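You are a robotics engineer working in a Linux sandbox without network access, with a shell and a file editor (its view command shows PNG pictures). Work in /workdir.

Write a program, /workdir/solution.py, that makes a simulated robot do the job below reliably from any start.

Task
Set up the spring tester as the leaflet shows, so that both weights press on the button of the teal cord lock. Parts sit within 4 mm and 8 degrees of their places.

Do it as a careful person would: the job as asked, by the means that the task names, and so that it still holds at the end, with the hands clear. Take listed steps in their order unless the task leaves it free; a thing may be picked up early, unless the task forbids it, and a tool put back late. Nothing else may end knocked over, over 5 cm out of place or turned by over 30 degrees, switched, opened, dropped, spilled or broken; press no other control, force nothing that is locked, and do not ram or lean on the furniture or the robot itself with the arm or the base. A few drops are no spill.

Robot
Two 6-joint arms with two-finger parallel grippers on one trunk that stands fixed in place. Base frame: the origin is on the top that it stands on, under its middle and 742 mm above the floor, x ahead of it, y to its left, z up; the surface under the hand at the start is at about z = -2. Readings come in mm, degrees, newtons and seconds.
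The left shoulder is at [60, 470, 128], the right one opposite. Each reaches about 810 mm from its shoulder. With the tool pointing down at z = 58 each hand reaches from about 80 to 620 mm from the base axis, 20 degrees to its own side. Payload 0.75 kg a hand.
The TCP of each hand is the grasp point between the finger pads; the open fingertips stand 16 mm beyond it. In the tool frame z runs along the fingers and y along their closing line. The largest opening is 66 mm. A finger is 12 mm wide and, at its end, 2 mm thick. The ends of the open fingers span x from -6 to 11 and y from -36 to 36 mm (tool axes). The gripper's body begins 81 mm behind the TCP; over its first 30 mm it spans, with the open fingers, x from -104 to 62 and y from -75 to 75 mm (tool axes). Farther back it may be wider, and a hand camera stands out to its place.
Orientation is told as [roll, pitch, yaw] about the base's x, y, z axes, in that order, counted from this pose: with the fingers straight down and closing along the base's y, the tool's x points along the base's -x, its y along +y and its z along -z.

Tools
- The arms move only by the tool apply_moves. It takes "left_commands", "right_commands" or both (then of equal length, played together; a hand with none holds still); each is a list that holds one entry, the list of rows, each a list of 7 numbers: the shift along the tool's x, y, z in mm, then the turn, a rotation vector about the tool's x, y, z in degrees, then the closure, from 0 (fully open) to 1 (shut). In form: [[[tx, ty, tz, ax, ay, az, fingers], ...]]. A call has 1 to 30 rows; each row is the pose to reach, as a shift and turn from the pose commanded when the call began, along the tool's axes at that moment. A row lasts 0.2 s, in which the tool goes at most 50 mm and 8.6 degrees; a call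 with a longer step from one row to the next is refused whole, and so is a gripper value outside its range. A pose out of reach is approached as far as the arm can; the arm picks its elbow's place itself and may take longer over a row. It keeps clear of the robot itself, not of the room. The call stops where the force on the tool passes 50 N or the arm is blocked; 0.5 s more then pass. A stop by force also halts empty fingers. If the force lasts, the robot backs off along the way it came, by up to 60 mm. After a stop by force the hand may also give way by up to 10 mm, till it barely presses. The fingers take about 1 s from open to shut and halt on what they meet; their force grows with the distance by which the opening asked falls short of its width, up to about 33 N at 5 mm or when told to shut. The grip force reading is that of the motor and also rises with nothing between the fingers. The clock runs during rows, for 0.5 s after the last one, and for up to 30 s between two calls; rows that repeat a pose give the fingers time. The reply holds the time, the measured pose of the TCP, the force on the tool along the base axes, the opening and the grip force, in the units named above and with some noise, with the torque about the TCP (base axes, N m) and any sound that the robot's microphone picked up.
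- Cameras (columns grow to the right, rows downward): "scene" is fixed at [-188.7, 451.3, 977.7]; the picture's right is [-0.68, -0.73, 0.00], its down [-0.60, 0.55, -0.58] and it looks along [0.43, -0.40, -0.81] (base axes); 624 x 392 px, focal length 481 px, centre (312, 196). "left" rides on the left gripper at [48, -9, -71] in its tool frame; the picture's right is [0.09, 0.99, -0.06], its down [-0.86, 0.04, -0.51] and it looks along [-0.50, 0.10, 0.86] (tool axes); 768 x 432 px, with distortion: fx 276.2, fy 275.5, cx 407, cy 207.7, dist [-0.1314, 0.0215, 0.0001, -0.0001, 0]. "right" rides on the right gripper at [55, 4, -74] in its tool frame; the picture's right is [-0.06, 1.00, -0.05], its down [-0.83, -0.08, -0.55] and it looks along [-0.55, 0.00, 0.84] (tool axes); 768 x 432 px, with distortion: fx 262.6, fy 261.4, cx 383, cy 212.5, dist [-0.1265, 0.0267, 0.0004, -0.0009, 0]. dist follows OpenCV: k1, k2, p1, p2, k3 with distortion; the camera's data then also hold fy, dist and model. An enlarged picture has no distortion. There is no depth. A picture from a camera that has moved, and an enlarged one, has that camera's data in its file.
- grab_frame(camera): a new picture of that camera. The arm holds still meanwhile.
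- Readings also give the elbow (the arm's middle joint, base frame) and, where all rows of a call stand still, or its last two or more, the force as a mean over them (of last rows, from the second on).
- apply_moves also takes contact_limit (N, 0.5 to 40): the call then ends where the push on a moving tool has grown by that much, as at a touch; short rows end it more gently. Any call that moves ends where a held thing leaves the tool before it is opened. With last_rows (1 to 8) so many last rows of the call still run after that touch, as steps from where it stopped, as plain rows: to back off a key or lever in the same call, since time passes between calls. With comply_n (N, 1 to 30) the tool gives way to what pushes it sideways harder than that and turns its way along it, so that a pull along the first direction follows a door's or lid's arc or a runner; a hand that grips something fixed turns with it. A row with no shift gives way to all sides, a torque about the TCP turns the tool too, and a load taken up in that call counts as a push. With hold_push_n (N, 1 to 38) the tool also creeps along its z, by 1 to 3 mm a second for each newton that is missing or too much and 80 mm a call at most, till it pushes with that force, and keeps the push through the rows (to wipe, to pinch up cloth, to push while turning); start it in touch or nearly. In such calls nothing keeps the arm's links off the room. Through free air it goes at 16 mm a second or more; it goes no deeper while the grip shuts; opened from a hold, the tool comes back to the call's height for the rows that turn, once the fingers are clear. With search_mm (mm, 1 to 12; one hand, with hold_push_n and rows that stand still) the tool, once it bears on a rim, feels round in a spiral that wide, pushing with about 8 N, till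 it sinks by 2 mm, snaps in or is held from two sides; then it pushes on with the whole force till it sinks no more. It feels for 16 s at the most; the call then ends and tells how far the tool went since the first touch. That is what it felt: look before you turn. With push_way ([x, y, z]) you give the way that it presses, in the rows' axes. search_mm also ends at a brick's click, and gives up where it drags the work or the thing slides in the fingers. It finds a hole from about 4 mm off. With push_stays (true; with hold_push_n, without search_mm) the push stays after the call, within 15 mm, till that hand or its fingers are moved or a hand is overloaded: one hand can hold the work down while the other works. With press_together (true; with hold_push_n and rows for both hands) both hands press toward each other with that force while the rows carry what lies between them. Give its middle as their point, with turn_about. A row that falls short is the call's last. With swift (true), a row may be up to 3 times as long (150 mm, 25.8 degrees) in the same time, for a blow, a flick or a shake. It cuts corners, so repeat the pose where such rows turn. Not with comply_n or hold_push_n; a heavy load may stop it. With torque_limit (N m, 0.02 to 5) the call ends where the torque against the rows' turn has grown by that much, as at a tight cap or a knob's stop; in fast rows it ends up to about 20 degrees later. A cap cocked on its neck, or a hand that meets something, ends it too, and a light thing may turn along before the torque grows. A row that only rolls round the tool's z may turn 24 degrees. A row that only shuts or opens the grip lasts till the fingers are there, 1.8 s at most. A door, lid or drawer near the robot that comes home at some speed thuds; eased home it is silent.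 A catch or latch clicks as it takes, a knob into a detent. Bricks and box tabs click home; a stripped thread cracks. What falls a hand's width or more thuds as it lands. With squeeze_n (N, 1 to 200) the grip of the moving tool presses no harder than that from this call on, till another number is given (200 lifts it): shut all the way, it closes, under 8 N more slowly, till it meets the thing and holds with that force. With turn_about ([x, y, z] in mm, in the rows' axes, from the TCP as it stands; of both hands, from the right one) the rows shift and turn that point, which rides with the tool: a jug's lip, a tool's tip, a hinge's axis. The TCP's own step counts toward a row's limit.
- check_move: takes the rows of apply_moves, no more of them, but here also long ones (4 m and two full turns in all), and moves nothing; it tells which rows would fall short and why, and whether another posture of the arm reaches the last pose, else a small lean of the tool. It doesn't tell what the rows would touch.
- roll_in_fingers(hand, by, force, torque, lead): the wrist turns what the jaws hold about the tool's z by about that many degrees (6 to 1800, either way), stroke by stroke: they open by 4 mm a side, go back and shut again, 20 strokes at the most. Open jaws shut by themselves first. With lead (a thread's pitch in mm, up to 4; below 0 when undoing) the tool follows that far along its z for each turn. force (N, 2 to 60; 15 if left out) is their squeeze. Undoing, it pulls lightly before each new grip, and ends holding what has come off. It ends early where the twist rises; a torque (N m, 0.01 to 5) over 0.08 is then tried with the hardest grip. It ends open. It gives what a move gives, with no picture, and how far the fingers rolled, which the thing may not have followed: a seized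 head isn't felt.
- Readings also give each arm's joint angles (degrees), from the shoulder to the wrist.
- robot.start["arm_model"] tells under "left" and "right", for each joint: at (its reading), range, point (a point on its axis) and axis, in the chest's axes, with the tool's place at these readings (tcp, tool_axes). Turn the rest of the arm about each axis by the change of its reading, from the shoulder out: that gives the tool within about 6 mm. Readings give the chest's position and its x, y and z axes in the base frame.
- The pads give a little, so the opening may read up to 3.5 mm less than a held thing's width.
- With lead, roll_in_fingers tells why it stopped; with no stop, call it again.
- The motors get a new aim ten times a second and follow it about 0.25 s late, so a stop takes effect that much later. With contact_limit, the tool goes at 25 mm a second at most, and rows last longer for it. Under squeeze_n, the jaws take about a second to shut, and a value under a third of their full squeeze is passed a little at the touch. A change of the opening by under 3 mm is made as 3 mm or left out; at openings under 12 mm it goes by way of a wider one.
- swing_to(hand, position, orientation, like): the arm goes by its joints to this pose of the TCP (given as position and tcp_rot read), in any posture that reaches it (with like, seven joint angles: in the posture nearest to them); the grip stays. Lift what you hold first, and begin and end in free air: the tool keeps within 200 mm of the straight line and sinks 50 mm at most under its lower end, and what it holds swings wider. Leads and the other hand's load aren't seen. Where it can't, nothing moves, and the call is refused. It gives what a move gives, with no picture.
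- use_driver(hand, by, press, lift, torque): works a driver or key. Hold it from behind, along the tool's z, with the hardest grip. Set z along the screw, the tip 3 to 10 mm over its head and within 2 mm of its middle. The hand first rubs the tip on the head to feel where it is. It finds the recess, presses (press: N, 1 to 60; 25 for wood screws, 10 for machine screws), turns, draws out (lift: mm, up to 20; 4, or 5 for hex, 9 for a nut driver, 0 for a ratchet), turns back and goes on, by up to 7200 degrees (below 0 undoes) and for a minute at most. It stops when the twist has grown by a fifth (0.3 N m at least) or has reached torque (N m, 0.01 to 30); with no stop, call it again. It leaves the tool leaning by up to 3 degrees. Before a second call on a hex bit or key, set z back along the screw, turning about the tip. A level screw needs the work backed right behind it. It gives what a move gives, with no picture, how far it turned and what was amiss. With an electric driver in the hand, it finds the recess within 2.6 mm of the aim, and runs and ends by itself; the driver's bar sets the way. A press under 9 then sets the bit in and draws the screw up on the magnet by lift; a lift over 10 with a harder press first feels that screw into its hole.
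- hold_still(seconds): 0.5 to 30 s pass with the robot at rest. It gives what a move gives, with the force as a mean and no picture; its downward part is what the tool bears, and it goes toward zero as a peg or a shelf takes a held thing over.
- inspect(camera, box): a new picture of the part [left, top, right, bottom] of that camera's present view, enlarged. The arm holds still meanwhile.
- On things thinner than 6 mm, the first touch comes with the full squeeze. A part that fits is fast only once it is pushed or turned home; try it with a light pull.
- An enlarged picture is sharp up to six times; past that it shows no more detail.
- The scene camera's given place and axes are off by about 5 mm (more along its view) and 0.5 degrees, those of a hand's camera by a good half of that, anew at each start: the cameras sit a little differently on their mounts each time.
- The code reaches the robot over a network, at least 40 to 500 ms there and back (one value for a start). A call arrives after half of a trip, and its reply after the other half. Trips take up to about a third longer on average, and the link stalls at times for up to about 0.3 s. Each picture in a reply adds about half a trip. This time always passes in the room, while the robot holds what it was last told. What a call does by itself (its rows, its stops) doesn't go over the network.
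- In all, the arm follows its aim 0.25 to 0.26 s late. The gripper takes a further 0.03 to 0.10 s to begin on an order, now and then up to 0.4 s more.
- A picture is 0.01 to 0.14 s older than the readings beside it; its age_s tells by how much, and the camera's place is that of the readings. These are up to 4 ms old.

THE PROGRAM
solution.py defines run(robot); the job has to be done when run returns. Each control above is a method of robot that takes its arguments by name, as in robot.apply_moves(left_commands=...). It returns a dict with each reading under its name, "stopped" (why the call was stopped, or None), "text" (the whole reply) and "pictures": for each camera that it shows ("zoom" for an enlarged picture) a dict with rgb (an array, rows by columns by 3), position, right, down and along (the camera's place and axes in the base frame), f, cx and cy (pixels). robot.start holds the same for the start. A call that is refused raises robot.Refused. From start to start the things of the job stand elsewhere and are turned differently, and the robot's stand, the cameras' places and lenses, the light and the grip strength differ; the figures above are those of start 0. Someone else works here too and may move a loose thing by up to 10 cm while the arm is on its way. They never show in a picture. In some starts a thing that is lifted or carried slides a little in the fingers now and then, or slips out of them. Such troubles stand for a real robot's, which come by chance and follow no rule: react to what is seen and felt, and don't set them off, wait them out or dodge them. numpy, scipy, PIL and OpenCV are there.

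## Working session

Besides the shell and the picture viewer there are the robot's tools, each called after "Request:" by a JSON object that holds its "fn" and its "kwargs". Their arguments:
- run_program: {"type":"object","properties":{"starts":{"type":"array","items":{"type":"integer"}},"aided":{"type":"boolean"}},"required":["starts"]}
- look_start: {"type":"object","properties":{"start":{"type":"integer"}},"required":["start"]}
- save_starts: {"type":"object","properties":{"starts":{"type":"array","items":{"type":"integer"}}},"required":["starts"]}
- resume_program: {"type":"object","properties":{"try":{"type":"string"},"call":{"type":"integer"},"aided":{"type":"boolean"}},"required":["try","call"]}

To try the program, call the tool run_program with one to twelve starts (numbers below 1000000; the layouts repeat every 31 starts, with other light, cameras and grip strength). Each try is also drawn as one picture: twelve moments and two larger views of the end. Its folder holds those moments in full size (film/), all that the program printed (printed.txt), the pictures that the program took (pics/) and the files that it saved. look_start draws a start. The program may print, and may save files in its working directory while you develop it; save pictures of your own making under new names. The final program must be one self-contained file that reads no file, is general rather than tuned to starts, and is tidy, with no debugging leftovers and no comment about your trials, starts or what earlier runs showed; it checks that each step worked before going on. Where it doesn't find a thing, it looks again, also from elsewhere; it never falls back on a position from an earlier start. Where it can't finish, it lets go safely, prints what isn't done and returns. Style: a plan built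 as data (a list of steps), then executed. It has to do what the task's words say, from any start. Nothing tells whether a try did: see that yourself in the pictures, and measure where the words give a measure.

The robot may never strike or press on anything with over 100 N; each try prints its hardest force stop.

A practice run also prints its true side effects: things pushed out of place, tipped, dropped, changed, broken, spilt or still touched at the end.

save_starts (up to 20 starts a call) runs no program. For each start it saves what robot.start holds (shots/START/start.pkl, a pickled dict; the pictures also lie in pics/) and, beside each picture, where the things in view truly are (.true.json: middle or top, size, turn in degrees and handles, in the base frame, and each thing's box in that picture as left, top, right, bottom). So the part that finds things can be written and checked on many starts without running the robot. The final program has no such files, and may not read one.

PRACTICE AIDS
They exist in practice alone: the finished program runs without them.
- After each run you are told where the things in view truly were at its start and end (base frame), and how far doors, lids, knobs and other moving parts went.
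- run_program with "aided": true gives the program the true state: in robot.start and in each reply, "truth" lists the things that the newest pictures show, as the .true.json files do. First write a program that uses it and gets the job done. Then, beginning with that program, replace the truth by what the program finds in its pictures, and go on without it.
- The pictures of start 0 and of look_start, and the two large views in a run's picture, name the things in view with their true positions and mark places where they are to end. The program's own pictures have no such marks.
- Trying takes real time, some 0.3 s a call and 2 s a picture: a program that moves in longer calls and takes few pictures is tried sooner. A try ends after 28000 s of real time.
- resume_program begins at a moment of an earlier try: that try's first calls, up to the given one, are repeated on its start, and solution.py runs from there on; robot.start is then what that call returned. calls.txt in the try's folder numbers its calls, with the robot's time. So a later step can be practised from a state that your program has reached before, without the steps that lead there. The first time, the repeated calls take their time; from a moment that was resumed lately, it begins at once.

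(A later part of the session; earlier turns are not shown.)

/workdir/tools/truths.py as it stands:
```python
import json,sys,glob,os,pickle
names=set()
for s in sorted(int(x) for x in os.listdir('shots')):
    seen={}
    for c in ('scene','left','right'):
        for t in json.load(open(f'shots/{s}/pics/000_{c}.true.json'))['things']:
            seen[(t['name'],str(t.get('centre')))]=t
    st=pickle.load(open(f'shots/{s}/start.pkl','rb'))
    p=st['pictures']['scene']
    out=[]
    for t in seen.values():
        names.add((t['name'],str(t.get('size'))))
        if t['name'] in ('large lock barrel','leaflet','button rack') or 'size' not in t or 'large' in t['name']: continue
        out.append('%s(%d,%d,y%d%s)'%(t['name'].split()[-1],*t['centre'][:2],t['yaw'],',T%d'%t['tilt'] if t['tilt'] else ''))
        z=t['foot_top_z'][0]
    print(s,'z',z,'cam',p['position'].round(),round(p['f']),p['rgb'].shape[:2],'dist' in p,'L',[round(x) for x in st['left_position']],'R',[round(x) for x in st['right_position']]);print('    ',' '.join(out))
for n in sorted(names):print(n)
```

```bash
cd /workdir && ls && ls src dev tools runs && cat src/a_geom.py src/b_arm.py
```

```text
dev
pics
runs
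shots
solution.py
src
start0
tools
v
dev:
exp_tail.py
fit0.py
kin.py
obs.pkl
t1.py
t2.py
t3.py
t4.py
t5.py
t6.py
t7.py
t8.py

runs:
001_start0
003_start1
004_start1
005_start1
005_start13
005_start8
006_start1
006_start3
007_start1
008_start1
010_start0
010_start10
010_start2
010_start3
010_start4
010_start5
010_start6
010_start7
010_start9

src:
a_geom.py
b_arm.py

tools:
mont.py
truths.py
"""Sets up the spring tester: nest, cord lock, two posts, bridge, push rod and two weights.

Units are mm, degrees and newtons. A pose is a 4 x 4 matrix in the base frame.
"""
import itertools

import cv2
import numpy as np
from scipy.optimize import least_squares
from scipy.spatial.transform import Rotation

# ---------------------------------------------------------------- geometry

X, Y, Z = np.eye(3)
TOOL_DOWN = np.diag([-1.0, 1.0, -1.0])
norm = np.linalg.norm


class Trouble(Exception):
    """A step did not work out."""


def unit(v):
    return v / (norm(v, axis=-1, keepdims=True) + 1e-12)


def turn(vector):
    return cv2.Rodrigues(np.radians(np.asarray(vector, float)))[0]


def turn_vector(matrix):
    return Rotation.from_matrix(matrix[..., :3, :3]).as_rotvec(degrees=True)


def turns_about(axis, angles):
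    """Rotation matrices about coordinate axis 0, 1 or 2, for an array of angles."""
    c, s = np.cos(np.radians(angles)), np.sin(np.radians(angles))
    out = np.zeros(np.shape(angles) + (3, 3))
    i, j = (axis + 1) % 3, (axis + 2) % 3
    out[..., axis, axis] = 1
    out[..., i, i], out[..., j, j], out[..., i, j], out[..., j, i] = c, c, -s, s
    return out


def frame(axes=np.eye(3), origin=(0, 0, 0)):
    out = np.zeros(np.broadcast_shapes(np.shape(axes)[:-2], np.shape(origin)[:-1]) + (4, 4))
    out[..., :3, :3], out[..., :3, 3], out[..., 3, 3] = axes, origin, 1
    return out


def shift(vector):
    return frame(origin=vector)


def nudge(six):
    return frame(turn(six[3:]), six[:3])


def as_six(pose):
    return np.concatenate([pose[..., :3, 3], turn_vector(pose)], -1)


def inverse(pose):
    return np.linalg.inv(pose)


def carry(pose, points):
    return np.asarray(points) @ pose[:3, :3].T + pose[:3, 3]


def angle_between(a, b):
    return np.degrees(np.arccos(np.clip((unit(a) * unit(b)).sum(-1), -1, 1)))


def swing(a, b):
    """The smallest turn that takes direction a to direction b."""
    return turn(unit(np.cross(a, b)) * angle_between(a, b))


def heading(v):
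    return np.degrees(np.arctan2(v[..., 1], v[..., 0]))


def between(a, b, count):
    """Poses on the straight way from a (left out) to b."""
    step = as_six(inverse(a) @ b)
    return np.array([a @ nudge(step * k / count) for k in range(1, count + 1)])


# ---------------------------------------------------------------- arms

WIDEST = 66.0
FLANGE = np.array([[0.0, 0, 1], [0, 1, 0], [-1, 0, 0]])
STIFFNESS = np.array([0.9, 2.4, 2.6, 1.5, 1.5, 0.25])  # N m per degree that a joint lags
SAG = 0.14  # degrees of lag per N m of the arm's own weight
FRICTION = np.array([0.25, 0.15, 0.15, 0.1, 0.13, 0.3])  # degrees of lag without load
LOAD_FRICTION = 0.07  # and per N m of load


class Arm:
    """One arm. `q` holds the motors' angles; `offsets` turns them into the links' true angles."""

    def __init__(self, robot, side):
        self.robot, self.side = robot, side
        model = robot.start["arm_model"][side]
        points = np.array(model["point"] + [model["tcp"]]) + robot.start["chest position"]
        self.shoulder = points[1]
        self.lengths = norm(np.diff(points[[1, 3, 5, 7]], axis=0), axis=1)
        self.offsets = np.zeros(6)
        self.trim = np.zeros(6)
        self.take(robot.start)
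        self.told_mount = inverse(self.chain(self.q)[0]) @ camera_pose(robot.start["pictures"][side])
        self.mount = self.told_mount
        self.command = None
        self.closure = 0.0
        self.load = 0.0

    def chain(self, q):
        """The tool's pose, and a point and the axis of each joint."""
        q = np.asarray(q, float)
        axes, place, points, directions = np.eye(3), self.shoulder + 0 * q[..., :3], [], []
        for joint, (axis, length) in enumerate(zip((2, 1, 1, 0, 1, 0), (0, *self.lengths[:2], 0, 0, self.lengths[2]))):
            axes = axes @ turns_about(axis, q[..., joint])
            points.append(place)
            directions.append(axes[..., axis])
            place = place + length * axes[..., 0]
        return frame(axes @ FLANGE, place), np.stack(points, -2), np.stack(directions, -2)

    def angles(self, pose):
        """Link angles for tool poses; the elbow's is 0 where a pose is out of reach."""
        upper, fore, hand = self.lengths
        wrist = pose[..., :3, 3] - hand * pose[..., :3, 2] - self.shoulder
        waist = heading(wrist)
        bend = np.arccos(np.clip(((wrist ** 2).sum(-1) - upper ** 2 - fore ** 2) / (2 * upper * fore), -1, 1))
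        lift = -np.degrees(np.arctan2(wrist[..., 2], norm(wrist[..., :2], axis=-1))
                           + np.arctan2(fore * np.sin(bend), upper + fore * np.cos(bend)))
        bend = np.degrees(bend)
        rest = np.swapaxes(turns_about(2, waist) @ turns_about(1, lift + bend), -1, -2) @ pose[..., :3, :3] @ FLANGE.T
        wrists = np.degrees([np.arctan2(rest[..., 1, 0], -rest[..., 2, 0]), np.arccos(np.clip(rest[..., 0, 0], -1, 1)),
                             np.arctan2(rest[..., 0, 1], rest[..., 0, 2])])
        return np.stack([waist, lift, bend, *wrists], -1)

    def tool(self, q=None):
        return self.chain((self.q if q is None else q) + self.offsets)[0]

    def solve(self, pose):
        return self.angles(pose) - self.offsets

    def torques(self, q, force, point=(0, 0, 0)):
        """Joint torques (N m) of a force on a point given in the tool's frame."""
        pose, points, axes = self.chain(q)
        lever = (pose @ np.append(point, 1))[..., None, :3] - points
        return (axes * np.cross(lever, force)).sum(-1) / 1000

    def own_weight(self, q):
        pose, points, axes = self.chain(q)
        total = self.torques(q, -9.8 * Z, (-9, 0, -120))
        for joint, weight in ((1, 7.8), (2, 7.4)):
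            lever = points[..., joint:joint + 2, :].mean(-2, keepdims=True) - points
            total = total + (axes * np.cross(lever, -weight * Z)).sum(-1) / 1000 * (np.arange(6) <= joint)
        return total

    def take(self, reply):
        axes = Rotation.from_euler("xyz", reply[self.side + "_tcp_rot"], degrees=True).as_matrix() @ TOOL_DOWN
        self.q = self.angles(frame(axes, reply[self.side + "_position"]))
        self.opening = reply[self.side + "_gripper_width"]
        self.reply = reply

    def aims(self, path, ways=0.0, press=0.0):
        """Poses to command so that soft, rubbing joints come to `path`, going their `ways`."""
        weight, burden = self.own_weight(path), self.torques(path, -self.load * Z)
        rub = FRICTION + LOAD_FRICTION * abs(weight + burden)
        push = np.reshape(press, (-1, 1)) * self.torques(path, -Z)
        return self.chain(path - SAG * weight + (push - burden) / STIFFNESS + rub * ways + self.trim)[0]

    def synchronise(self):
        """Rows count from the commanded pose, so give the arm a known one where it stands."""
        aim = self.aims(self.q[None])[0]
        self.take(self.robot.swing_to(
            hand=self.side, position=aim[:3, 3].tolist(), like=self.reply[self.side + "_joint angles"],
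            orientation=Rotation.from_matrix(aim[:3, :3] @ TOOL_DOWN).as_euler("xyz", degrees=True).tolist()))
        self.command = aim

    def send(self, aims, closures=None, **options):
        if self.command is None:
            self.synchronise()
        closures = np.full(len(aims), self.closure) if closures is None else closures
        for first in range(0, len(aims), 30):
            part = slice(first, first + 30)
            rows = np.column_stack([as_six(inverse(self.command) @ aims[part]), closures[part]])
            self.take(self.robot.apply_moves(**{self.side + "_commands": [rows.tolist()]}, **options))
            self.command, self.closure = aims[part][-1], closures[part][-1]
            if self.reply["stopped"]:
                self.command = None
                raise Trouble(f"the {self.side} arm stopped: {self.reply['stopped']}")

    def follow(self, path, press=0.0, relax=True):
        """Runs through joint angles, a row for each, and then takes the strain off the joints."""
        steps = np.diff(np.vstack([self.q, path]), axis=0)
        moving = np.cumsum(abs(steps[::-1]), 0)[::-1] > 0.04
        ways = np.sign(steps) * (moving | (abs(steps).sum(0) > 0.3))
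        press = np.broadcast_to(press, len(path))
        tail = [1.0, 0.0] if relax else [1.0]
        self.send(self.aims(np.vstack([path] + [path[-1]] * len(tail)), np.vstack([ways, np.outer(tail, ways[-1])]),
                            np.append(press, np.multiply(tail, press[-1]))))

    def line(self, goal, step=15.0, **options):
        start = self.tool()
        gap = as_six(inverse(start) @ goal)
        count = int(np.ceil(max(norm(gap[:3]) / step, norm(gap[3:]) / 5, 1)))
        self.follow(self.solve(between(start, goal, count)), **options)

    def settle(self, goal, within=0.6, point=(0, 0, 12), tries=6):
        """Steps toward a pose until a point of the tool is that close, height counting less."""
        target = self.solve(goal)
        for _ in range(tries):
            if norm((carry(self.tool(), point) - carry(goal, point)) * (1, 1, 0.5)) < within:
                break
            self.follow(target[None])
            self.trim = np.clip(self.trim + 0.4 * (target - self.q), -0.6, 0.6)

    def fingers(self, opening, rows=1, **options):
        """Opens or shuts the fingers over so many rows and waits for them."""
        closures = np.linspace(1 - min(self.opening / WIDEST, 1), 1 - opening / WIDEST, rows + 1)[1:]
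        closures = np.clip(np.append(closures, [closures[-1]] * 2), 0, 1)
        self.send(np.repeat(self.aims(self.q[None]), len(closures), 0), closures, **options)


def camera_pose(picture):
    axes = np.column_stack([picture["right"], picture["down"], picture["along"]])
    return frame(Rotation.from_matrix(axes).as_matrix(), picture["position"])
```

```bash
cd /workdir && cat dev/exp_tail.py dev/fit0.py && cat tools/mont.py && python3 tools/truths.py | head -60
```

```text
import pickle
np.set_printoptions(suppress=True,precision=2,linewidth=200)
LOG=[]
def proj(p,X):
    X=np.atleast_2d(X)-p['position'];z=X@p['along'];x=X@p['right']/z;y=X@p['down']/z
    if p.get('dist') is not None:
        k1,k2,p1,p2,k3=p['dist'];r=x*x+y*y;g=1+k1*r+k2*r*r+k3*r**3
        x,y=x*g+2*p1*x*y+p2*(r+2*x*x),y*g+p1*(r+2*y*y)+2*p2*x*y
    return np.c_[p['cx']+p['f']*x,p['cy']+p.get('fy',p['f'])*y]
def zbox(uv,k,W=768,H=432):
    w,h=W/k,H/k
    l=min(max(uv[0]-w/2,0),W-w);t=min(max(uv[1]-h/2,0),H-h)
    return [int(x) for x in(l,t,l+w,t+h)]
def snap(a,P,k,tag=''):
    p=a.robot.start['pictures'][a.side]
    uv=proj(p,carry(camera_pose(p)@inverse(a.tool()@a.mount),P))[0]
    r=a.robot.inspect(camera=a.side,box=zbox(uv,k))
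    LOG.append(dict(tag=tag,pic=dict(r['pictures']['zoom']),cam=a.tool()@a.mount,tools={b.side:(b.tool(),b.opening) for b in ARMS},truth=r.get('truth'),side=a.side))
    pickle.dump(LOG,open('log.pkl','wb'))
    return r.get('truth')
def tp(a,p,tilt=0,roll=0,yaw=None,tip=(3,0,13)):
    yaw=heading(np.array(p)-a.shoulder) if yaw is None else yaw
    return frame(turn(Z*yaw)@turn(-Y*tilt)@TOOL_DOWN@turn(Z*roll),p)@shift(-np.array(tip))
def jgo(a,T):
    q=a.solve(T);n=int(abs(q-a.q).sum()/7+abs(q-a.q).max()/8)+2
    a.follow(np.linspace(a.q,q,n+1)[1:])
def rep(a,T,tag):
    print(tag,as_six(inverse(T)@a.tool()),a.opening,a.reply[a.side+'_finger_force'],a.reply[a.side+'_ft_force'],a.trim)
def tr(t,name):print('   ',[(x['centre'],x.get('tilt'),x.get('yaw')) for x in t if x['name']==name])
ARMS=[]
def setup(robot):
    L=Arm(robot,'left');R=Arm(robot,'right');ARMS.extend([L,R])
    L.offsets=np.array([2.51,-0.44,0.22,-5.1,1.38,2.21]);R.offsets=np.array([.4,.42,.1,-2.31,.57,1.17])
    L.mount=L.mount@nudge(np.array([.3,-1,2.2,-.23,.07,.08]));R.mount=R.mount@nudge(np.array([3.6,1.1,-2.1,.08,-.08,-.07]))
    return L,R
import sys;sys.path.insert(0,'/workdir/dev')
from kin import *
import cv2
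class Pic:
    def __init__(s,d):
        s.rgb=np.ascontiguousarray(d['rgb']);s.f=d['f'];s.c=np.array([d['cx'],d['cy']])-0.5
        s.T=TT(Ro.from_matrix(np.c_[d['right'],d['down'],d['along']]).as_matrix(),d['position'])
        L=np.log(cv2.GaussianBlur(s.rgb.astype(np.float32),(0,0),0.7)+12)
        s.feat=np.dstack([L.mean(2)*.35,L[...,0]-L[...,1],L[...,2]-L[...,1]])
        s.lin=cv2.GaussianBlur(s.rgb.astype(np.float32),(0,0),0.7)
    def uv(s,X): return X[...,:2]/X[...,2:]*s.f+s.c
def ap(T,P): return np.asarray(P)@T[:3,:3].T+T[:3,3]
def seg(a,b,n):
    a=np.array(a,float);b=np.array(b,float);t=(np.arange(n)+.5)/n
    return a+t[:,None]*(b-a),np.tile((b-a)/np.linalg.norm(b-a),(n,1))
def circ(c,r,n):
    a=np.arange(n)*2*np.pi/n
    return np.array(c)+r*np.c_[np.cos(a),np.sin(a),0*a],np.c_[-np.sin(a),np.cos(a),0*a]
def rect(x0,x1,y0,y1,z,sp=4):
    C=[(x0,y0,z),(x1,y0,z),(x1,y1,z),(x0,y1,z)]
    return [seg(C[i],C[(i+1)%4],int(np.linalg.norm(np.subtract(C[i],C[(i+1)%4]))/sp)) for i in range(4)]
def boxedges(a,b,h,eye):
    E=rect(-a,a,-b,b,h);B=rect(-a,a,-b,b,0)
    for e,v in zip(B,(eye[1]<-b,eye[0]>a,eye[1]>b,eye[0]<-a)):
        if v:E.append(e)
    return E
def cat(E): return np.vstack([e[0] for e in E]),np.vstack([e[1] for e in E])
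def cands(p,uv,n,reach,K=4):
    s=np.arange(-reach-2,reach+2.1,1.);t=np.c_[-n[:,1],n[:,0]]
    F=0;Ln=0
    for o in(-1.5,0,1.5):
        xy=(uv[:,None]+s[None,:,None]*n[:,None]+o*t[:,None]).astype(np.float32)
        Ln=Ln+cv2.remap(p.lin,xy[...,0],xy[...,1],cv2.INTER_LINEAR,borderMode=cv2.BORDER_REPLICATE)/3
    D=(Ln[:,2:]-Ln[:,:-2]);g=np.linalg.norm(D,axis=2)
    L=np.log(Ln+12);d=L[:,2:]-L[:,:-2];m=d.mean(2,keepdims=True);w=np.sqrt(((d-m)**2).sum(2)*2+(.25*m[...,0])**2)
    a,b,c=g[:,:-2],g[:,1:-1],g[:,2:]
    pk=(b>a)&(b>=c);off=s[2:-2]+np.where(pk,.5*(a-c)/(a-2*b+c-1e-9),0)
    w=np.where(pk,w[:,1:-1],0);i=np.argsort(-w,1)[:,:K]
    w=np.take_along_axis(w,i,1)
    return np.take_along_axis(off,i,1),w*w/(w*w+.06**2)
def fit(p,shape,T,sched=(20,8,3,1.5)):
    for reach in sched:
        P,t=cat(shape(inv(T)[:3,3]));X=ap(T,P);uv=p.uv(X);d=p.uv(ap(T,P+.01*t))-uv
        n=np.c_[d[:,1],-d[:,0]];n/=np.linalg.norm(n,axis=1)[:,None]
        ok=(uv>3).all(1)&(uv<np.array(p.rgb.shape[1::-1])-4).all(1)&(X[:,2]>10)
        if ok.sum()<10:return T,0,np.eye(6)
        P,uv,n=P[ok],uv[ok],n[ok]
        off,w=cands(p,uv,n,int(reach*2))
        for sg in reach*np.array([1,.8,.6,.5,.4,.35]):
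            X=ap(T,P);cur=((p.uv(X)-uv)*n).sum(1)
            g=np.c_[n,-(X[:,:2]*n).sum(1)/X[:,2]]*p.f/X[:,2:]@T[:3,:3];J=np.c_[g,np.cross(P,g)*np.pi/180]
            r=off-cur[:,None];k=w*np.exp(-.5*(r/sg)**2);ks=k.sum(1)+1e-9;e=(k*r).sum(1)/ks;W=ks/(ks+.15)
            H=J.T@(J*W[:,None]);x=np.linalg.solve(H+np.eye(6)*sg*sg*.05,J.T@(W*e))
            T=T@TT(rot(x[3:]),x[:3])
    return T,W.sum()/len(ok),np.linalg.inv(H+1e-6*np.eye(6))*(W*e*e).sum()/W.sum()
def draw(p,shape,T,im=None):
    im=p.rgb.copy() if im is None else im
    for u in p.uv(ap(T,cat(shape(inv(T)[:3,3]))[0])):
        if np.abs(u).max()<3000:cv2.circle(im,tuple(np.round(u*16).astype(int).tolist()),12,(255,0,255),-1,cv2.LINE_AA,4)
    return im
def rectify(p,T,z,ext,res):
    x,y=np.meshgrid(np.arange(-ext[0],ext[0]+1e-6,res),np.arange(ext[1],-ext[1]-1e-6,-res))
    uv=p.uv(ap(T,np.dstack([x,y,0*x+z]))).astype(np.float32)
    return cv2.remap(p.rgb,uv[...,0],uv[...,1],cv2.INTER_CUBIC)
def sv(name,ims,cols=1,scale=1):
    from PIL import Image
    h=max(i.shape[0] for i in ims);w=max(i.shape[1] for i in ims)
    M=np.zeros((h*((len(ims)+cols-1)//cols),w*cols,3),np.uint8)
    for k,i in enumerate(ims):M[k//cols*h:k//cols*h+i.shape[0],k%cols*w:k%cols*w+i.shape[1]]=i
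    if scale!=1:M=cv2.resize(M,None,fx=scale,fy=scale,interpolation=cv2.INTER_AREA)
    Image.fromarray(M).save(name)
def multi(p,shape,T0,rng,n=25,a=3):
    best=(None,-1)
    for k in range(n):
        r=fit(p,shape,TT(rot(rng.normal(size=3)*a*(k>0)),[0,0,0])@T0)
        if r[1]>best[1]:best=r
    return best
import sys
from PIL import Image, ImageDraw
def mont(out, files, cols, scale=1.0):
    ims=[Image.open(f).convert('RGB') for f in files]
    w=max(i.width for i in ims);h=max(i.height for i in ims)
    w2,h2=int(w*scale),int(h*scale)
    rows=(len(ims)+cols-1)//cols
    M=Image.new('RGB',(w2*cols,h2*rows))
    for k,i in enumerate(ims):
        i=i.resize((int(i.width*scale),int(i.height*scale)),Image.LANCZOS)
        ImageDraw.Draw(i).text((3,3),'/'.join(files[k].split('/')[-3:]),fill=(255,255,0))
        M.paste(i,((k%cols)*w2,(k//cols)*h2))
    M.save(out)
if __name__=='__main__':
    mont(sys.argv[1],sys.argv[4:],int(sys.argv[2]),float(sys.argv[3]))
0 z -2.0 cam [-189.  451.  978.] 481 (392, 624) False L [301, 404, 339] R [394, -470, 201]
     base(85,132,y-62) nest(316,24,y-153) lock(250,152,y-35,T90) post(308,350,y-25) post(354,368,y-52) bridge(384,136,y19) rod(289,318,y-3) weight(156,-151,y64) weight(216,-34,y-130) rack(220,-333,y-54) rack(346,320,y-68)
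1 z -5.0 cam [ 30. 124. 933.] 439 (392, 624) False L [298, 332, 270] R [286, 7, 206]
     base(232,82,y-88) nest(156,240,y-152) lock(289,91,y-42,T90) post(275,329,y-178) post(324,320,y37) bridge(362,151,y-108) rod(429,281,y118) weight(357,-87,y7) weight(446,79,y-110) rack(291,283,y-101) rack(171,-334,y-119)
2 z -3.0 cam [ 122. -139.  965.] 491 (392, 624) False L [330, 126, 209] R [320, -148, 210]
     base(170,-63,y-48) nest(381,81,y-73) lock(322,-85,y53,T90) post(231,282,y127) post(280,272,y54) bridge(377,-110,y77) rod(175,75,y157) weight(331,-36,y6) weight(212,-189,y-50) rack(248,236,y-101) rack(263,-367,y-123)
3 z -8.0 cam [-68.  68. 941.] 469 (392, 624) False L [386, 374, 233] R [286, -9, 203]
     base(162,150,y31) nest(187,-9,y154) lock(408,285,y-40,T90) post(284,374,y-172) post(316,335,y-42) bridge(281,9,y-120) rod(361,-50,y13) weight(363,140,y1) weight(240,-159,y88) rack(268,328,y-141) rack(212,-328,y-146)
4 z -9.0 cam [ 114. -776.  575.] 520 (392, 624) False L [304, 182, 268] R [335, -106, 204]
     base(157,-58,y-82) nest(171,-275,y152) lock(251,223,y-136,T90) post(314,191,y-18) post(360,171,y91) bridge(357,-231,y-113) rod(394,78,y-98) weight(289,-99,y-150) weight(363,-111,y168) rack(320,143,y-114)
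5 z -8.0 cam [ -699. -1486.  1217.] 538 (392, 624) False L [339, 245, 255] R [283, -48, 203]
     base(284,76,y11) nest(92,-2,y48) lock(278,-55,y134,T90) post(253,249,y-20) post(302,259,y-114) bridge(85,-158,y54) rod(158,259,y-163) weight(167,49,y-160) weight(376,-97,y-128) rack(286,213,y-79) rack(256,-383,y-47)
6 z -3.0 cam [-171.  368.  855.] 538 (392, 624) False L [354, 222, 238] R [280, -62, 245]
     base(138,-10,y-155) nest(279,-241,y-163) lock(284,-55,y-26,T90) post(276,226,y-20) post(323,244,y-53) bridge(282,1,y102) rod(70,116,y176) weight(405,-150,y-164) weight(366,45,y79) rack(314,196,y-70)
7 z -4.0 cam [-299. -438.  704.] 538 (392, 624) False L [350, 38, 207] R [286, -306, 310]
     base(204,-109,y78) nest(69,-153,y-78) lock(253,-177,y149,T90) post(155,224,y45) post(201,243,y177) bridge(231,72,y176) rod(321,-71,y-3) weight(342,-177,y-23) weight(245,-274,y-108) rack(194,194,y-68) rack(201,-427,y-88)
8 z -4.0 cam [-475.  286.  764.] 538 (392, 624) False L [406, 432, 231] R [394, -470, 202]
     base(229,55,y-141) nest(330,150,y39) lock(91,258,y-89,T90) post(153,240,y155) post(201,254,y-140) bridge(321,-65,y29) rod(291,257,y-158) weight(326,-165,y-127) rack(300,-310,y-28) rack(189,207,y-73)
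9 z -3.0 cam [-258. -546.  650.] 538 (392, 624) False L [346, 68, 209] R [297, -190, 286]
     base(254,-49,y-156) nest(125,-118,y117) lock(375,-88,y43,T90) post(174,247,y41) post(224,246,y47) bridge(401,-150,y-7) rod(412,27,y161) weight(316,-242,y9) weight(378,-322,y82) rack(198,205,y-92) rack(272,-515,y-108)
10 z -3.0 cam [-259. -335.  666.] 425 (392, 624) False L [305, 287, 336] R [286, -16, 236]
     base(310,131,y-113) nest(129,80,y-144) lock(411,33,y45,T90) post(175,297,y25) post(210,334,y78) bridge(309,-41,y76) rod(233,-72,y-47) weight(403,-110,y-79) weight(47,-108,y32) rack(223,287,y-43)
11 z -2.0 cam [-371. -598. 1019.] 538 (392, 624) False L [341, 90, 246] R [306, -176, 262]
     base(261,-78,y70) nest(124,-80,y-99) lock(319,-101,y-170,T90) post(321,200,y-147) post(370,192,y98) bridge(279,-243,y-159) rod(212,175,y-166) weight(62,-263,y-146) weight(168,-219,y101) rack(338,155,y-100) rack(254,-476,y-98)
12 z -8.0 cam [-256. -669. 1046.] 538 (392, 624) False L [348, 275, 232] R [286, -14, 203]
     base(258,35,y80) nest(66,-221,y26) lock(262,-120,y176,T90) post(290,274,y64) post(338,259,y105) bridge(299,-133,y55) rod(61,207,y70) weight(81,130,y-50) weight(358,35,y-14) rack(302,227,y-107) rack(307,-385,y-74)
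13 z -4.0 cam [-374.  354.  719.] 538 (392, 624) False L [332, 255, 284] R [281, -58, 239]
     base(288,24,y-160) nest(99,-74,y-86) lock(114,66,y24,T90) post(234,191,y89) post(280,208,y178) bridge(233,-125,y-162) rod(221,296,y-148) weight(77,-259,y179) weight(335,-215,y92) rack(272,160,y-70) rack(272,-431,y-45)
14 z -10.0 cam [-380. -579. 1449.] 538 (392, 624) False L [362, 469, 278] R [287, 11, 201]
     base(142,212,y163) nest(58,273,y68) post(288,412,y129) post(338,408,y7) bridge(223,-118,y154) rod(281,131,y142) weight(312,258,y161) weight(281,4,y163) rack(309,368,y-94) rack(119,-312,y-117)
15 z -5.0 cam [ -51. -192. 1302.] 538 (392, 624) False L [312, 167, 266] R [342, -75, 206]
     base(248,-41,y-13) nest(404,-42,y-7) lock(195,252,y-51,T90) post(301,150,y-56) post(350,138,y105) bridge(191,-181,y-20) rod(406,66,y-11) weight(319,-227,y-95) weight(360,-154,y-53) rack(315,103,y-104) rack(224,-428,y-119)
16 z -7.0 cam [-390. -636.  338.] 538 (392, 624) False L [273, 228, 308] R [348, -40, 204]
     base(183,64,y-108) nest(288,95,y124) lock(215,-42,y-118,T90) post(45,274,y90) post(91,295,y-20) bridge(288,-121,y-66) rod(297,331,y161) weight(320,59,y-152) weight(174,-286,y-59) rack(86,246,y-65) rack(305,-439,y-60)
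17 z -6.0 cam [-333. -758. 1064.] 538 (392, 624) False L [311, 169, 252] R [277, -80, 268]
     base(198,-39,y130) nest(303,31,y-12) lock(415,22,y-109,T90) post(251,181,y-6) post(300,170,y-61) bridge(236,-430,y10) rod(229,251,y-96) weight(298,-265,y-107) weight(251,-196,y63) rack(267,134,y-102)
18 z -1.0 cam [-44. 582. 810.] 538 (392, 624) False L [326, 364, 312] R [286, 5, 211]
     base(293,40,y49) nest(166,59,y-74) lock(250,188,y30,T90) post(331,298,y-170) post(380,307,y126) bridge(378,-165,y42) rod(346,402,y-46) weight(238,-151,y-28) weight(173,-226,y101) rack(363,261,y-80) rack(214,-334,y-120)
19 z -9.0 cam [-377.  409.  626.] 538 (392, 624) False L [353, 224, 234] R [347, -56, 202]
     base(281,-10,y-117) nest(263,-108,y171) lock(377,76,y130,T90) post(245,252,y78) post(284,283,y103) bridge(388,-147,y159) rod(165,-16,y-37) weight(310,-263,y17) weight(401,-35,y-98) rack(291,235,y-51)
31 z -2.0 cam [-226. -670.  790.] 499 (392, 624) False L [279, 374, 338] R [394, -470, 202]
     base(85,132,y-62) nest(316,24,y-153) lock(250,152,y-35,T90) post(308,350,y-25) post(354,368,y-52) bridge(384,136,y19) rod(289,318,y-3) weight(156,-151,y64) weight(216,-34,y-130) rack(220,-333,y-54) rack(346,320,y-68)
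32 z -5.0 cam [-31. 137. 926.] 466 (392, 624) False L [323, 386, 269] R [287, 16, 199]
     base(232,82,y-88) nest(156,240,y-152) lock(289,91,y-42,T90) post(275,329,y-178) post(324,320,y37) bridge(362,151,y-108) rod(429,281,y118) weight(357,-87,y7) weight(446,79,y-110) rack(291,283,y-101) rack(171,-334,y-119)
37 z -3.0 cam [-334.  481.  656.] 538 (392, 624) False L [292, 200, 292] R [347, -55, 208]
     base(138,-10,y-155) nest(279,-241,y-163) lock(284,-55,y-26,T90) post(276,226,y-20) post(323,244,y-53) bridge(282,1,y102) rod(70,116,y176) weight(405,-150,y-164) weight(366,45,y79) rack(314,196,y-70)
62 z -2.0 cam [-188. -615.  870.] 503 (392, 624) False L [296, 446, 272] R [394, -470, 201]
     base(85,132,y-62) nest(316,24,y-153) lock(250,152,y-35,T90) post(308,350,y-25) post(354,368,y-52) bridge(384,136,y19) rod(289,318,y-3) weight(156,-151,y64) weight(216,-34,y-130) rack(220,-333,y-54) rack(346,320,y-68)
63 z -5.0 cam [-200. -454.  878.] 538 (392, 624) False L [359, 463, 315] R [394, -470, 202]
     base(232,82,y-88) nest(156,241,y-152) lock(289,91,y-42,T90) post(275,329,y-178) post(324,320,y37) bridge(362,151,y-108) rod(429,281,y118) weight(357,-87,y7) weight(446,79,y-110) rack(291,283,y-101)
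68 z -3.0 cam [-161. -117. 1373.] 538 (392, 624) False L [427, 392, 246] R [346, -61, 208]
     base(138,-10,y-155) nest(279,-241,y-163) lock(284,-55,y-26,T90) post(276,226,y-20) post(323,244,y-53) bridge(282,1,y102) rod(70,116,y176) weight(405,-150,y-164) weight(366,45,y79) rack(314,196,y-70)
('barrel rack', '[112.0, 50.0, 18.0]')
('brass nest', '[24.0, 24.0, 16.0]')
('button rack', '[112.0, 84.0, 18.0]')
('cord lock', '[11.0, 11.0, 16.0]')
('guide bridge', '[108.0, 22.0, 14.0]')
('large lock barrel', '[14.0, 16.0, 27.0]')
('leaflet', '[420.0, 193.0, 265.0]')
('push rod', '[44.0, 44.0, 91.0]')
```

View /workdir/runs/010_start4/film.png

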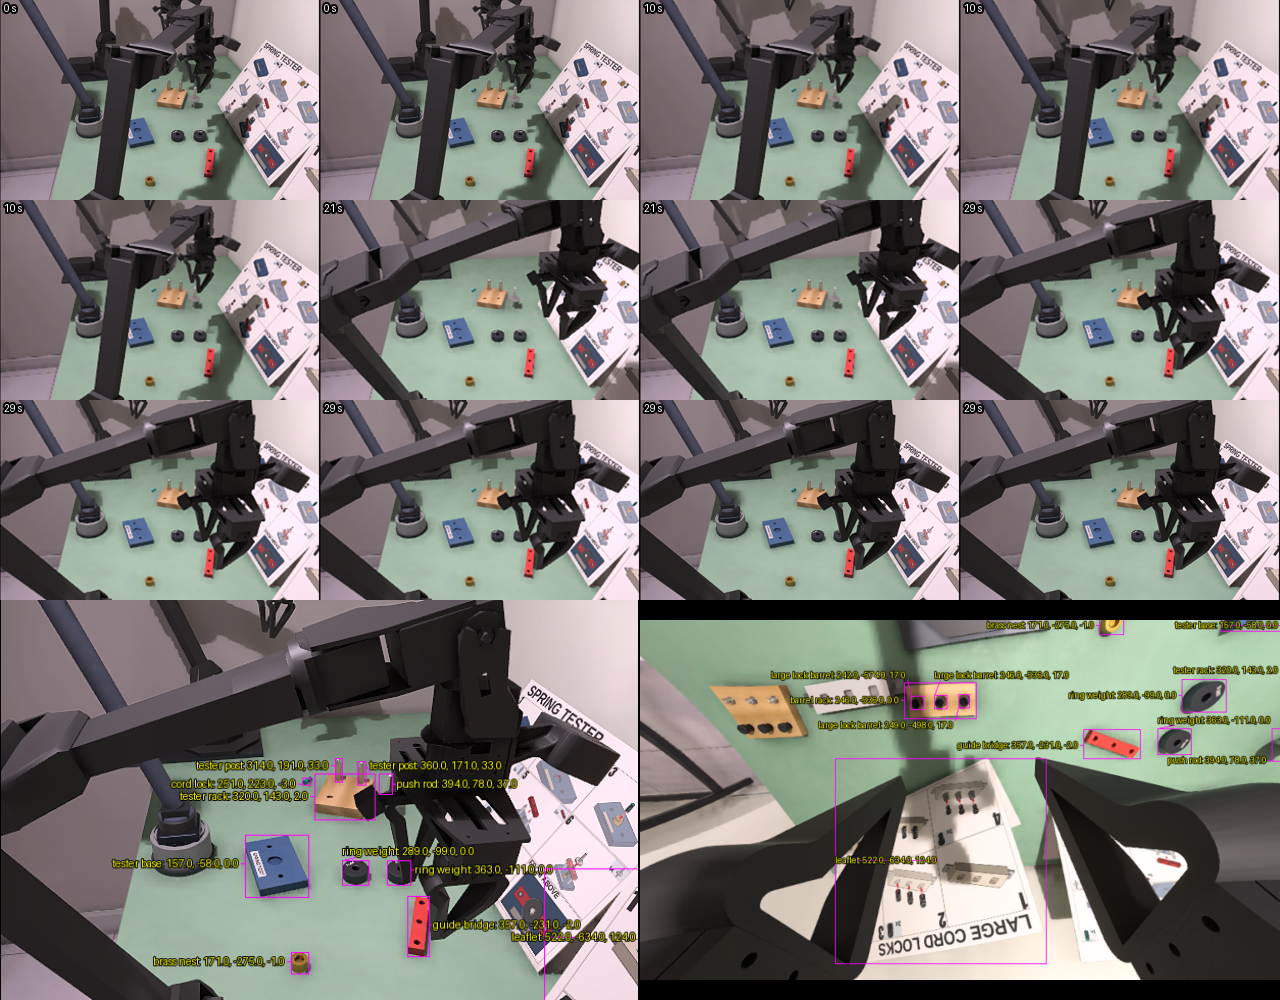

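```bash
cd /workdir && tail -60 solution.py; ls runs/010_start4 runs/010_start0 runs/010_start0/pics | head -80; cat runs/010_start4/printed.txt; cat runs/010_start4/calls.txt
```

```text
        self.send(np.repeat(self.aims(self.q[None]), len(closures), 0), closures, **options)


def camera_pose(picture):
    axes = np.column_stack([picture["right"], picture["down"], picture["along"]])
    return frame(Rotation.from_matrix(axes).as_matrix(), picture["position"])


import pickle
np.set_printoptions(suppress=True,precision=2,linewidth=200)
LOG=[]
def proj(p,X):
    X=np.atleast_2d(X)-p['position'];z=X@p['along'];x=X@p['right']/z;y=X@p['down']/z
    if p.get('dist') is not None:
        k1,k2,p1,p2,k3=p['dist'];r=x*x+y*y;g=1+k1*r+k2*r*r+k3*r**3
        x,y=x*g+2*p1*x*y+p2*(r+2*x*x),y*g+p1*(r+2*y*y)+2*p2*x*y
    return np.c_[p['cx']+p['f']*x,p['cy']+p.get('fy',p['f'])*y]
def zbox(uv,k,W=768,H=432):
    w,h=W/k,H/k
    l=min(max(uv[0]-w/2,0),W-w);t=min(max(uv[1]-h/2,0),H-h)
    return [int(x) for x in(l,t,l+w,t+h)]
def snap(a,P,k,tag=''):
    p=a.robot.start['pictures'][a.side]
    uv=proj(p,carry(camera_pose(p)@inverse(a.tool()@a.mount),P))[0]
    r=a.robot.inspect(camera=a.side,box=zbox(uv,k))
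    LOG.append(dict(tag=tag,pic=dict(r['pictures']['zoom']),cam=a.tool()@a.mount,tools={b.side:(b.tool(),b.opening) for b in ARMS},truth=r.get('truth'),side=a.side))
    pickle.dump(LOG,open('log.pkl','wb'))
    return r.get('truth')
def tp(a,p,tilt=0,roll=0,yaw=None,tip=(3,0,13)):
    yaw=heading(np.array(p)-a.shoulder) if yaw is None else yaw
    return frame(turn(Z*yaw)@turn(-Y*tilt)@TOOL_DOWN@turn(Z*roll),p)@shift(-np.array(tip))
def jgo(a,T):
    q=a.solve(T);n=int(abs(q-a.q).sum()/7+abs(q-a.q).max()/8)+2
    a.follow(np.linspace(a.q,q,n+1)[1:])
def rep(a,T,tag):
    print(tag,as_six(inverse(T)@a.tool()),a.opening,a.reply[a.side+'_finger_force'],a.reply[a.side+'_ft_force'],a.trim)
def tr(t,name):print('   ',[(x['centre'],x.get('tilt'),x.get('yaw')) for x in t if x['name']==name])
ARMS=[]
def setup(robot):
    L=Arm(robot,'left');R=Arm(robot,'right');ARMS.extend([L,R])
    L.offsets=np.array([2.51,-0.44,0.22,-5.1,1.38,2.21]);R.offsets=np.array([.4,.42,.1,-2.31,.57,1.17])
    L.mount=L.mount@nudge(np.array([.3,-1,2.2,-.23,.07,.08]));R.mount=R.mount@nudge(np.array([3.6,1.1,-2.1,.08,-.08,-.07]))
    return L,R
SURVEY=[((130,290,300),(-15,0)),((270,330,300),(-12,0)),((340,270,300),(6,0)),((310,70,270),(2,12)),((170,80,270),(-12,10))]
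def run(robot):
    A=[Arm(robot,'left'),Arm(robot,'right')]
    def P(a,p,lean):
        s=np.sign(a.shoulder[1]);return frame(turn([-s*lean[1],-lean[0],0])@TOOL_DOWN,np.multiply(p,(1,s,1)))
    for a in A:
        T=a.tool();T[2,3]=max(T[2,3],230);jgo(a,T)
        jgo(a,P(a,(250,480,300),(0,0)))
    truth={}
    for a in A:
        for p,lean in SURVEY:
            jgo(a,P(a,p,lean))
            for box in([0,0,768,432],[0,0,430,242],[338,0,768,242]):
                r=robot.inspect(camera=a.side,box=box)
                LOG.append(dict(pic=dict(r['pictures']['zoom']),side=a.side,q=a.q,opening=a.opening,box=box,truth=r['truth']))
        jgo(a,P(a,(250,480,300),(0,0)))
    pickle.dump(dict(start=dict(robot.start),log=LOG),open('log.pkl','wb'))
runs/010_start0:
calls.txt
film
film.png
log.pkl
pics
printed.txt
solution.py

runs/010_start0/pics:
000_left.json
000_left.png
000_right.json
000_right.png
000_scene.json
000_scene.png
012_zoom.json
012_zoom.png
013_zoom.json
013_zoom.png
014_zoom.json
014_zoom.png
017_zoom.json
017_zoom.png
018_zoom.json
018_zoom.png
019_zoom.json
019_zoom.png
021_zoom.json
021_zoom.png
022_zoom.json
022_zoom.png
023_zoom.json
023_zoom.png
026_zoom.json
026_zoom.png
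027_zoom.json
027_zoom.png
028_zoom.json
028_zoom.png
030_zoom.json
030_zoom.png
031_zoom.json
031_zoom.png
032_zoom.json
032_zoom.png
039_zoom.json
039_zoom.png
040_zoom.json
040_zoom.png
041_zoom.json
041_zoom.png
044_zoom.json
044_zoom.png
045_zoom.json
045_zoom.png
046_zoom.json
046_zoom.png
048_zoom.json
048_zoom.png
049_zoom.json
049_zoom.png
050_zoom.json
050_zoom.png
053_zoom.json
053_zoom.png
054_zoom.json
054_zoom.png
055_zoom.json
055_zoom.png
057_zoom.json
057_zoom.png
058_zoom.json
058_zoom.png
059_zoom.json
059_zoom.png

runs/010_start4:
calls.txt
film
Traceback (most recent call last):
  File "solution.py", line 280, in run
    jgo(a,P(a,p,lean))
    ~~~^^^^^^^^^^^^^^^
  File "solution.py", line 259, in jgo
    a.follow(np.linspace(a.q,q,n+1)[1:])
    ~~~~~~~~^^^^^^^^^^^^^^^^^^^^^^^^^^^^
  File "solution.py", line 204, in follow
    self.send(self.aims(np.vstack([path] + [path[-1]] * len(tail)), np.vstack([ways, np.outer(tail, ways[-1])]),
    ~~~~~~~~~^^^^^^^^^^^^^^^^^^^^^^^^^^^^^^^^^^^^^^^^^^^^^^^^^^^^^^^^^^^^^^^^^^^^^^^^^^^^^^^^^^^^^^^^^^^^^^^^^^^
  File "solution.py", line 195, in send
    raise Trouble(f"the {self.side} arm stopped: {self.reply['stopped']}")
<run_path>.Trouble: the left arm stopped: stopped in row 24 (left hand): the arm was blocked (upper arm on something outside); the commanded pose is now the measured one
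1 1.4 s swing_to
2 2.9 s apply_moves
3 9.7 s apply_moves
4 11.4 s apply_moves
5 12.3 s swing_to
6 14.3 s apply_moves
7 21.1 s apply_moves
8 24.0 s apply_moves
9 29.3 s apply_moves
```

```bash
cd /workdir && ls runs/010_start4/film runs/010_start7/film; python3 tools/mont.py v/a.png 2 1.0 $(ls runs/010_start4/film/*| sed -n 12p) $(ls runs/010_start7/film/* | sed -n 12p) shots/4/pics/000_left.png shots/7/pics/000_left.png; cat runs/010_start7/printed.txt | tail -1
```

```text
runs/010_start4/film:
00_0s.png
01_0s.png
02_10s.png
03_10s.png
04_10s.png
05_21s.png
06_21s.png
07_29s.png
08_29s.png
09_29s.png
10_29s.png
11_29s.png

runs/010_start7/film:
00_0s.png
01_0s.png
02_10s.png
03_10s.png
04_16s.png
05_16s.png
06_24s.png
07_24s.png
08_29s.png
09_29s.png
10_29s.png
11_29s.png
<run_path>.Trouble: the left arm stopped: stopped in row 24 (left hand): the arm was blocked (upper arm on something outside); the commanded pose is now the measured one
```

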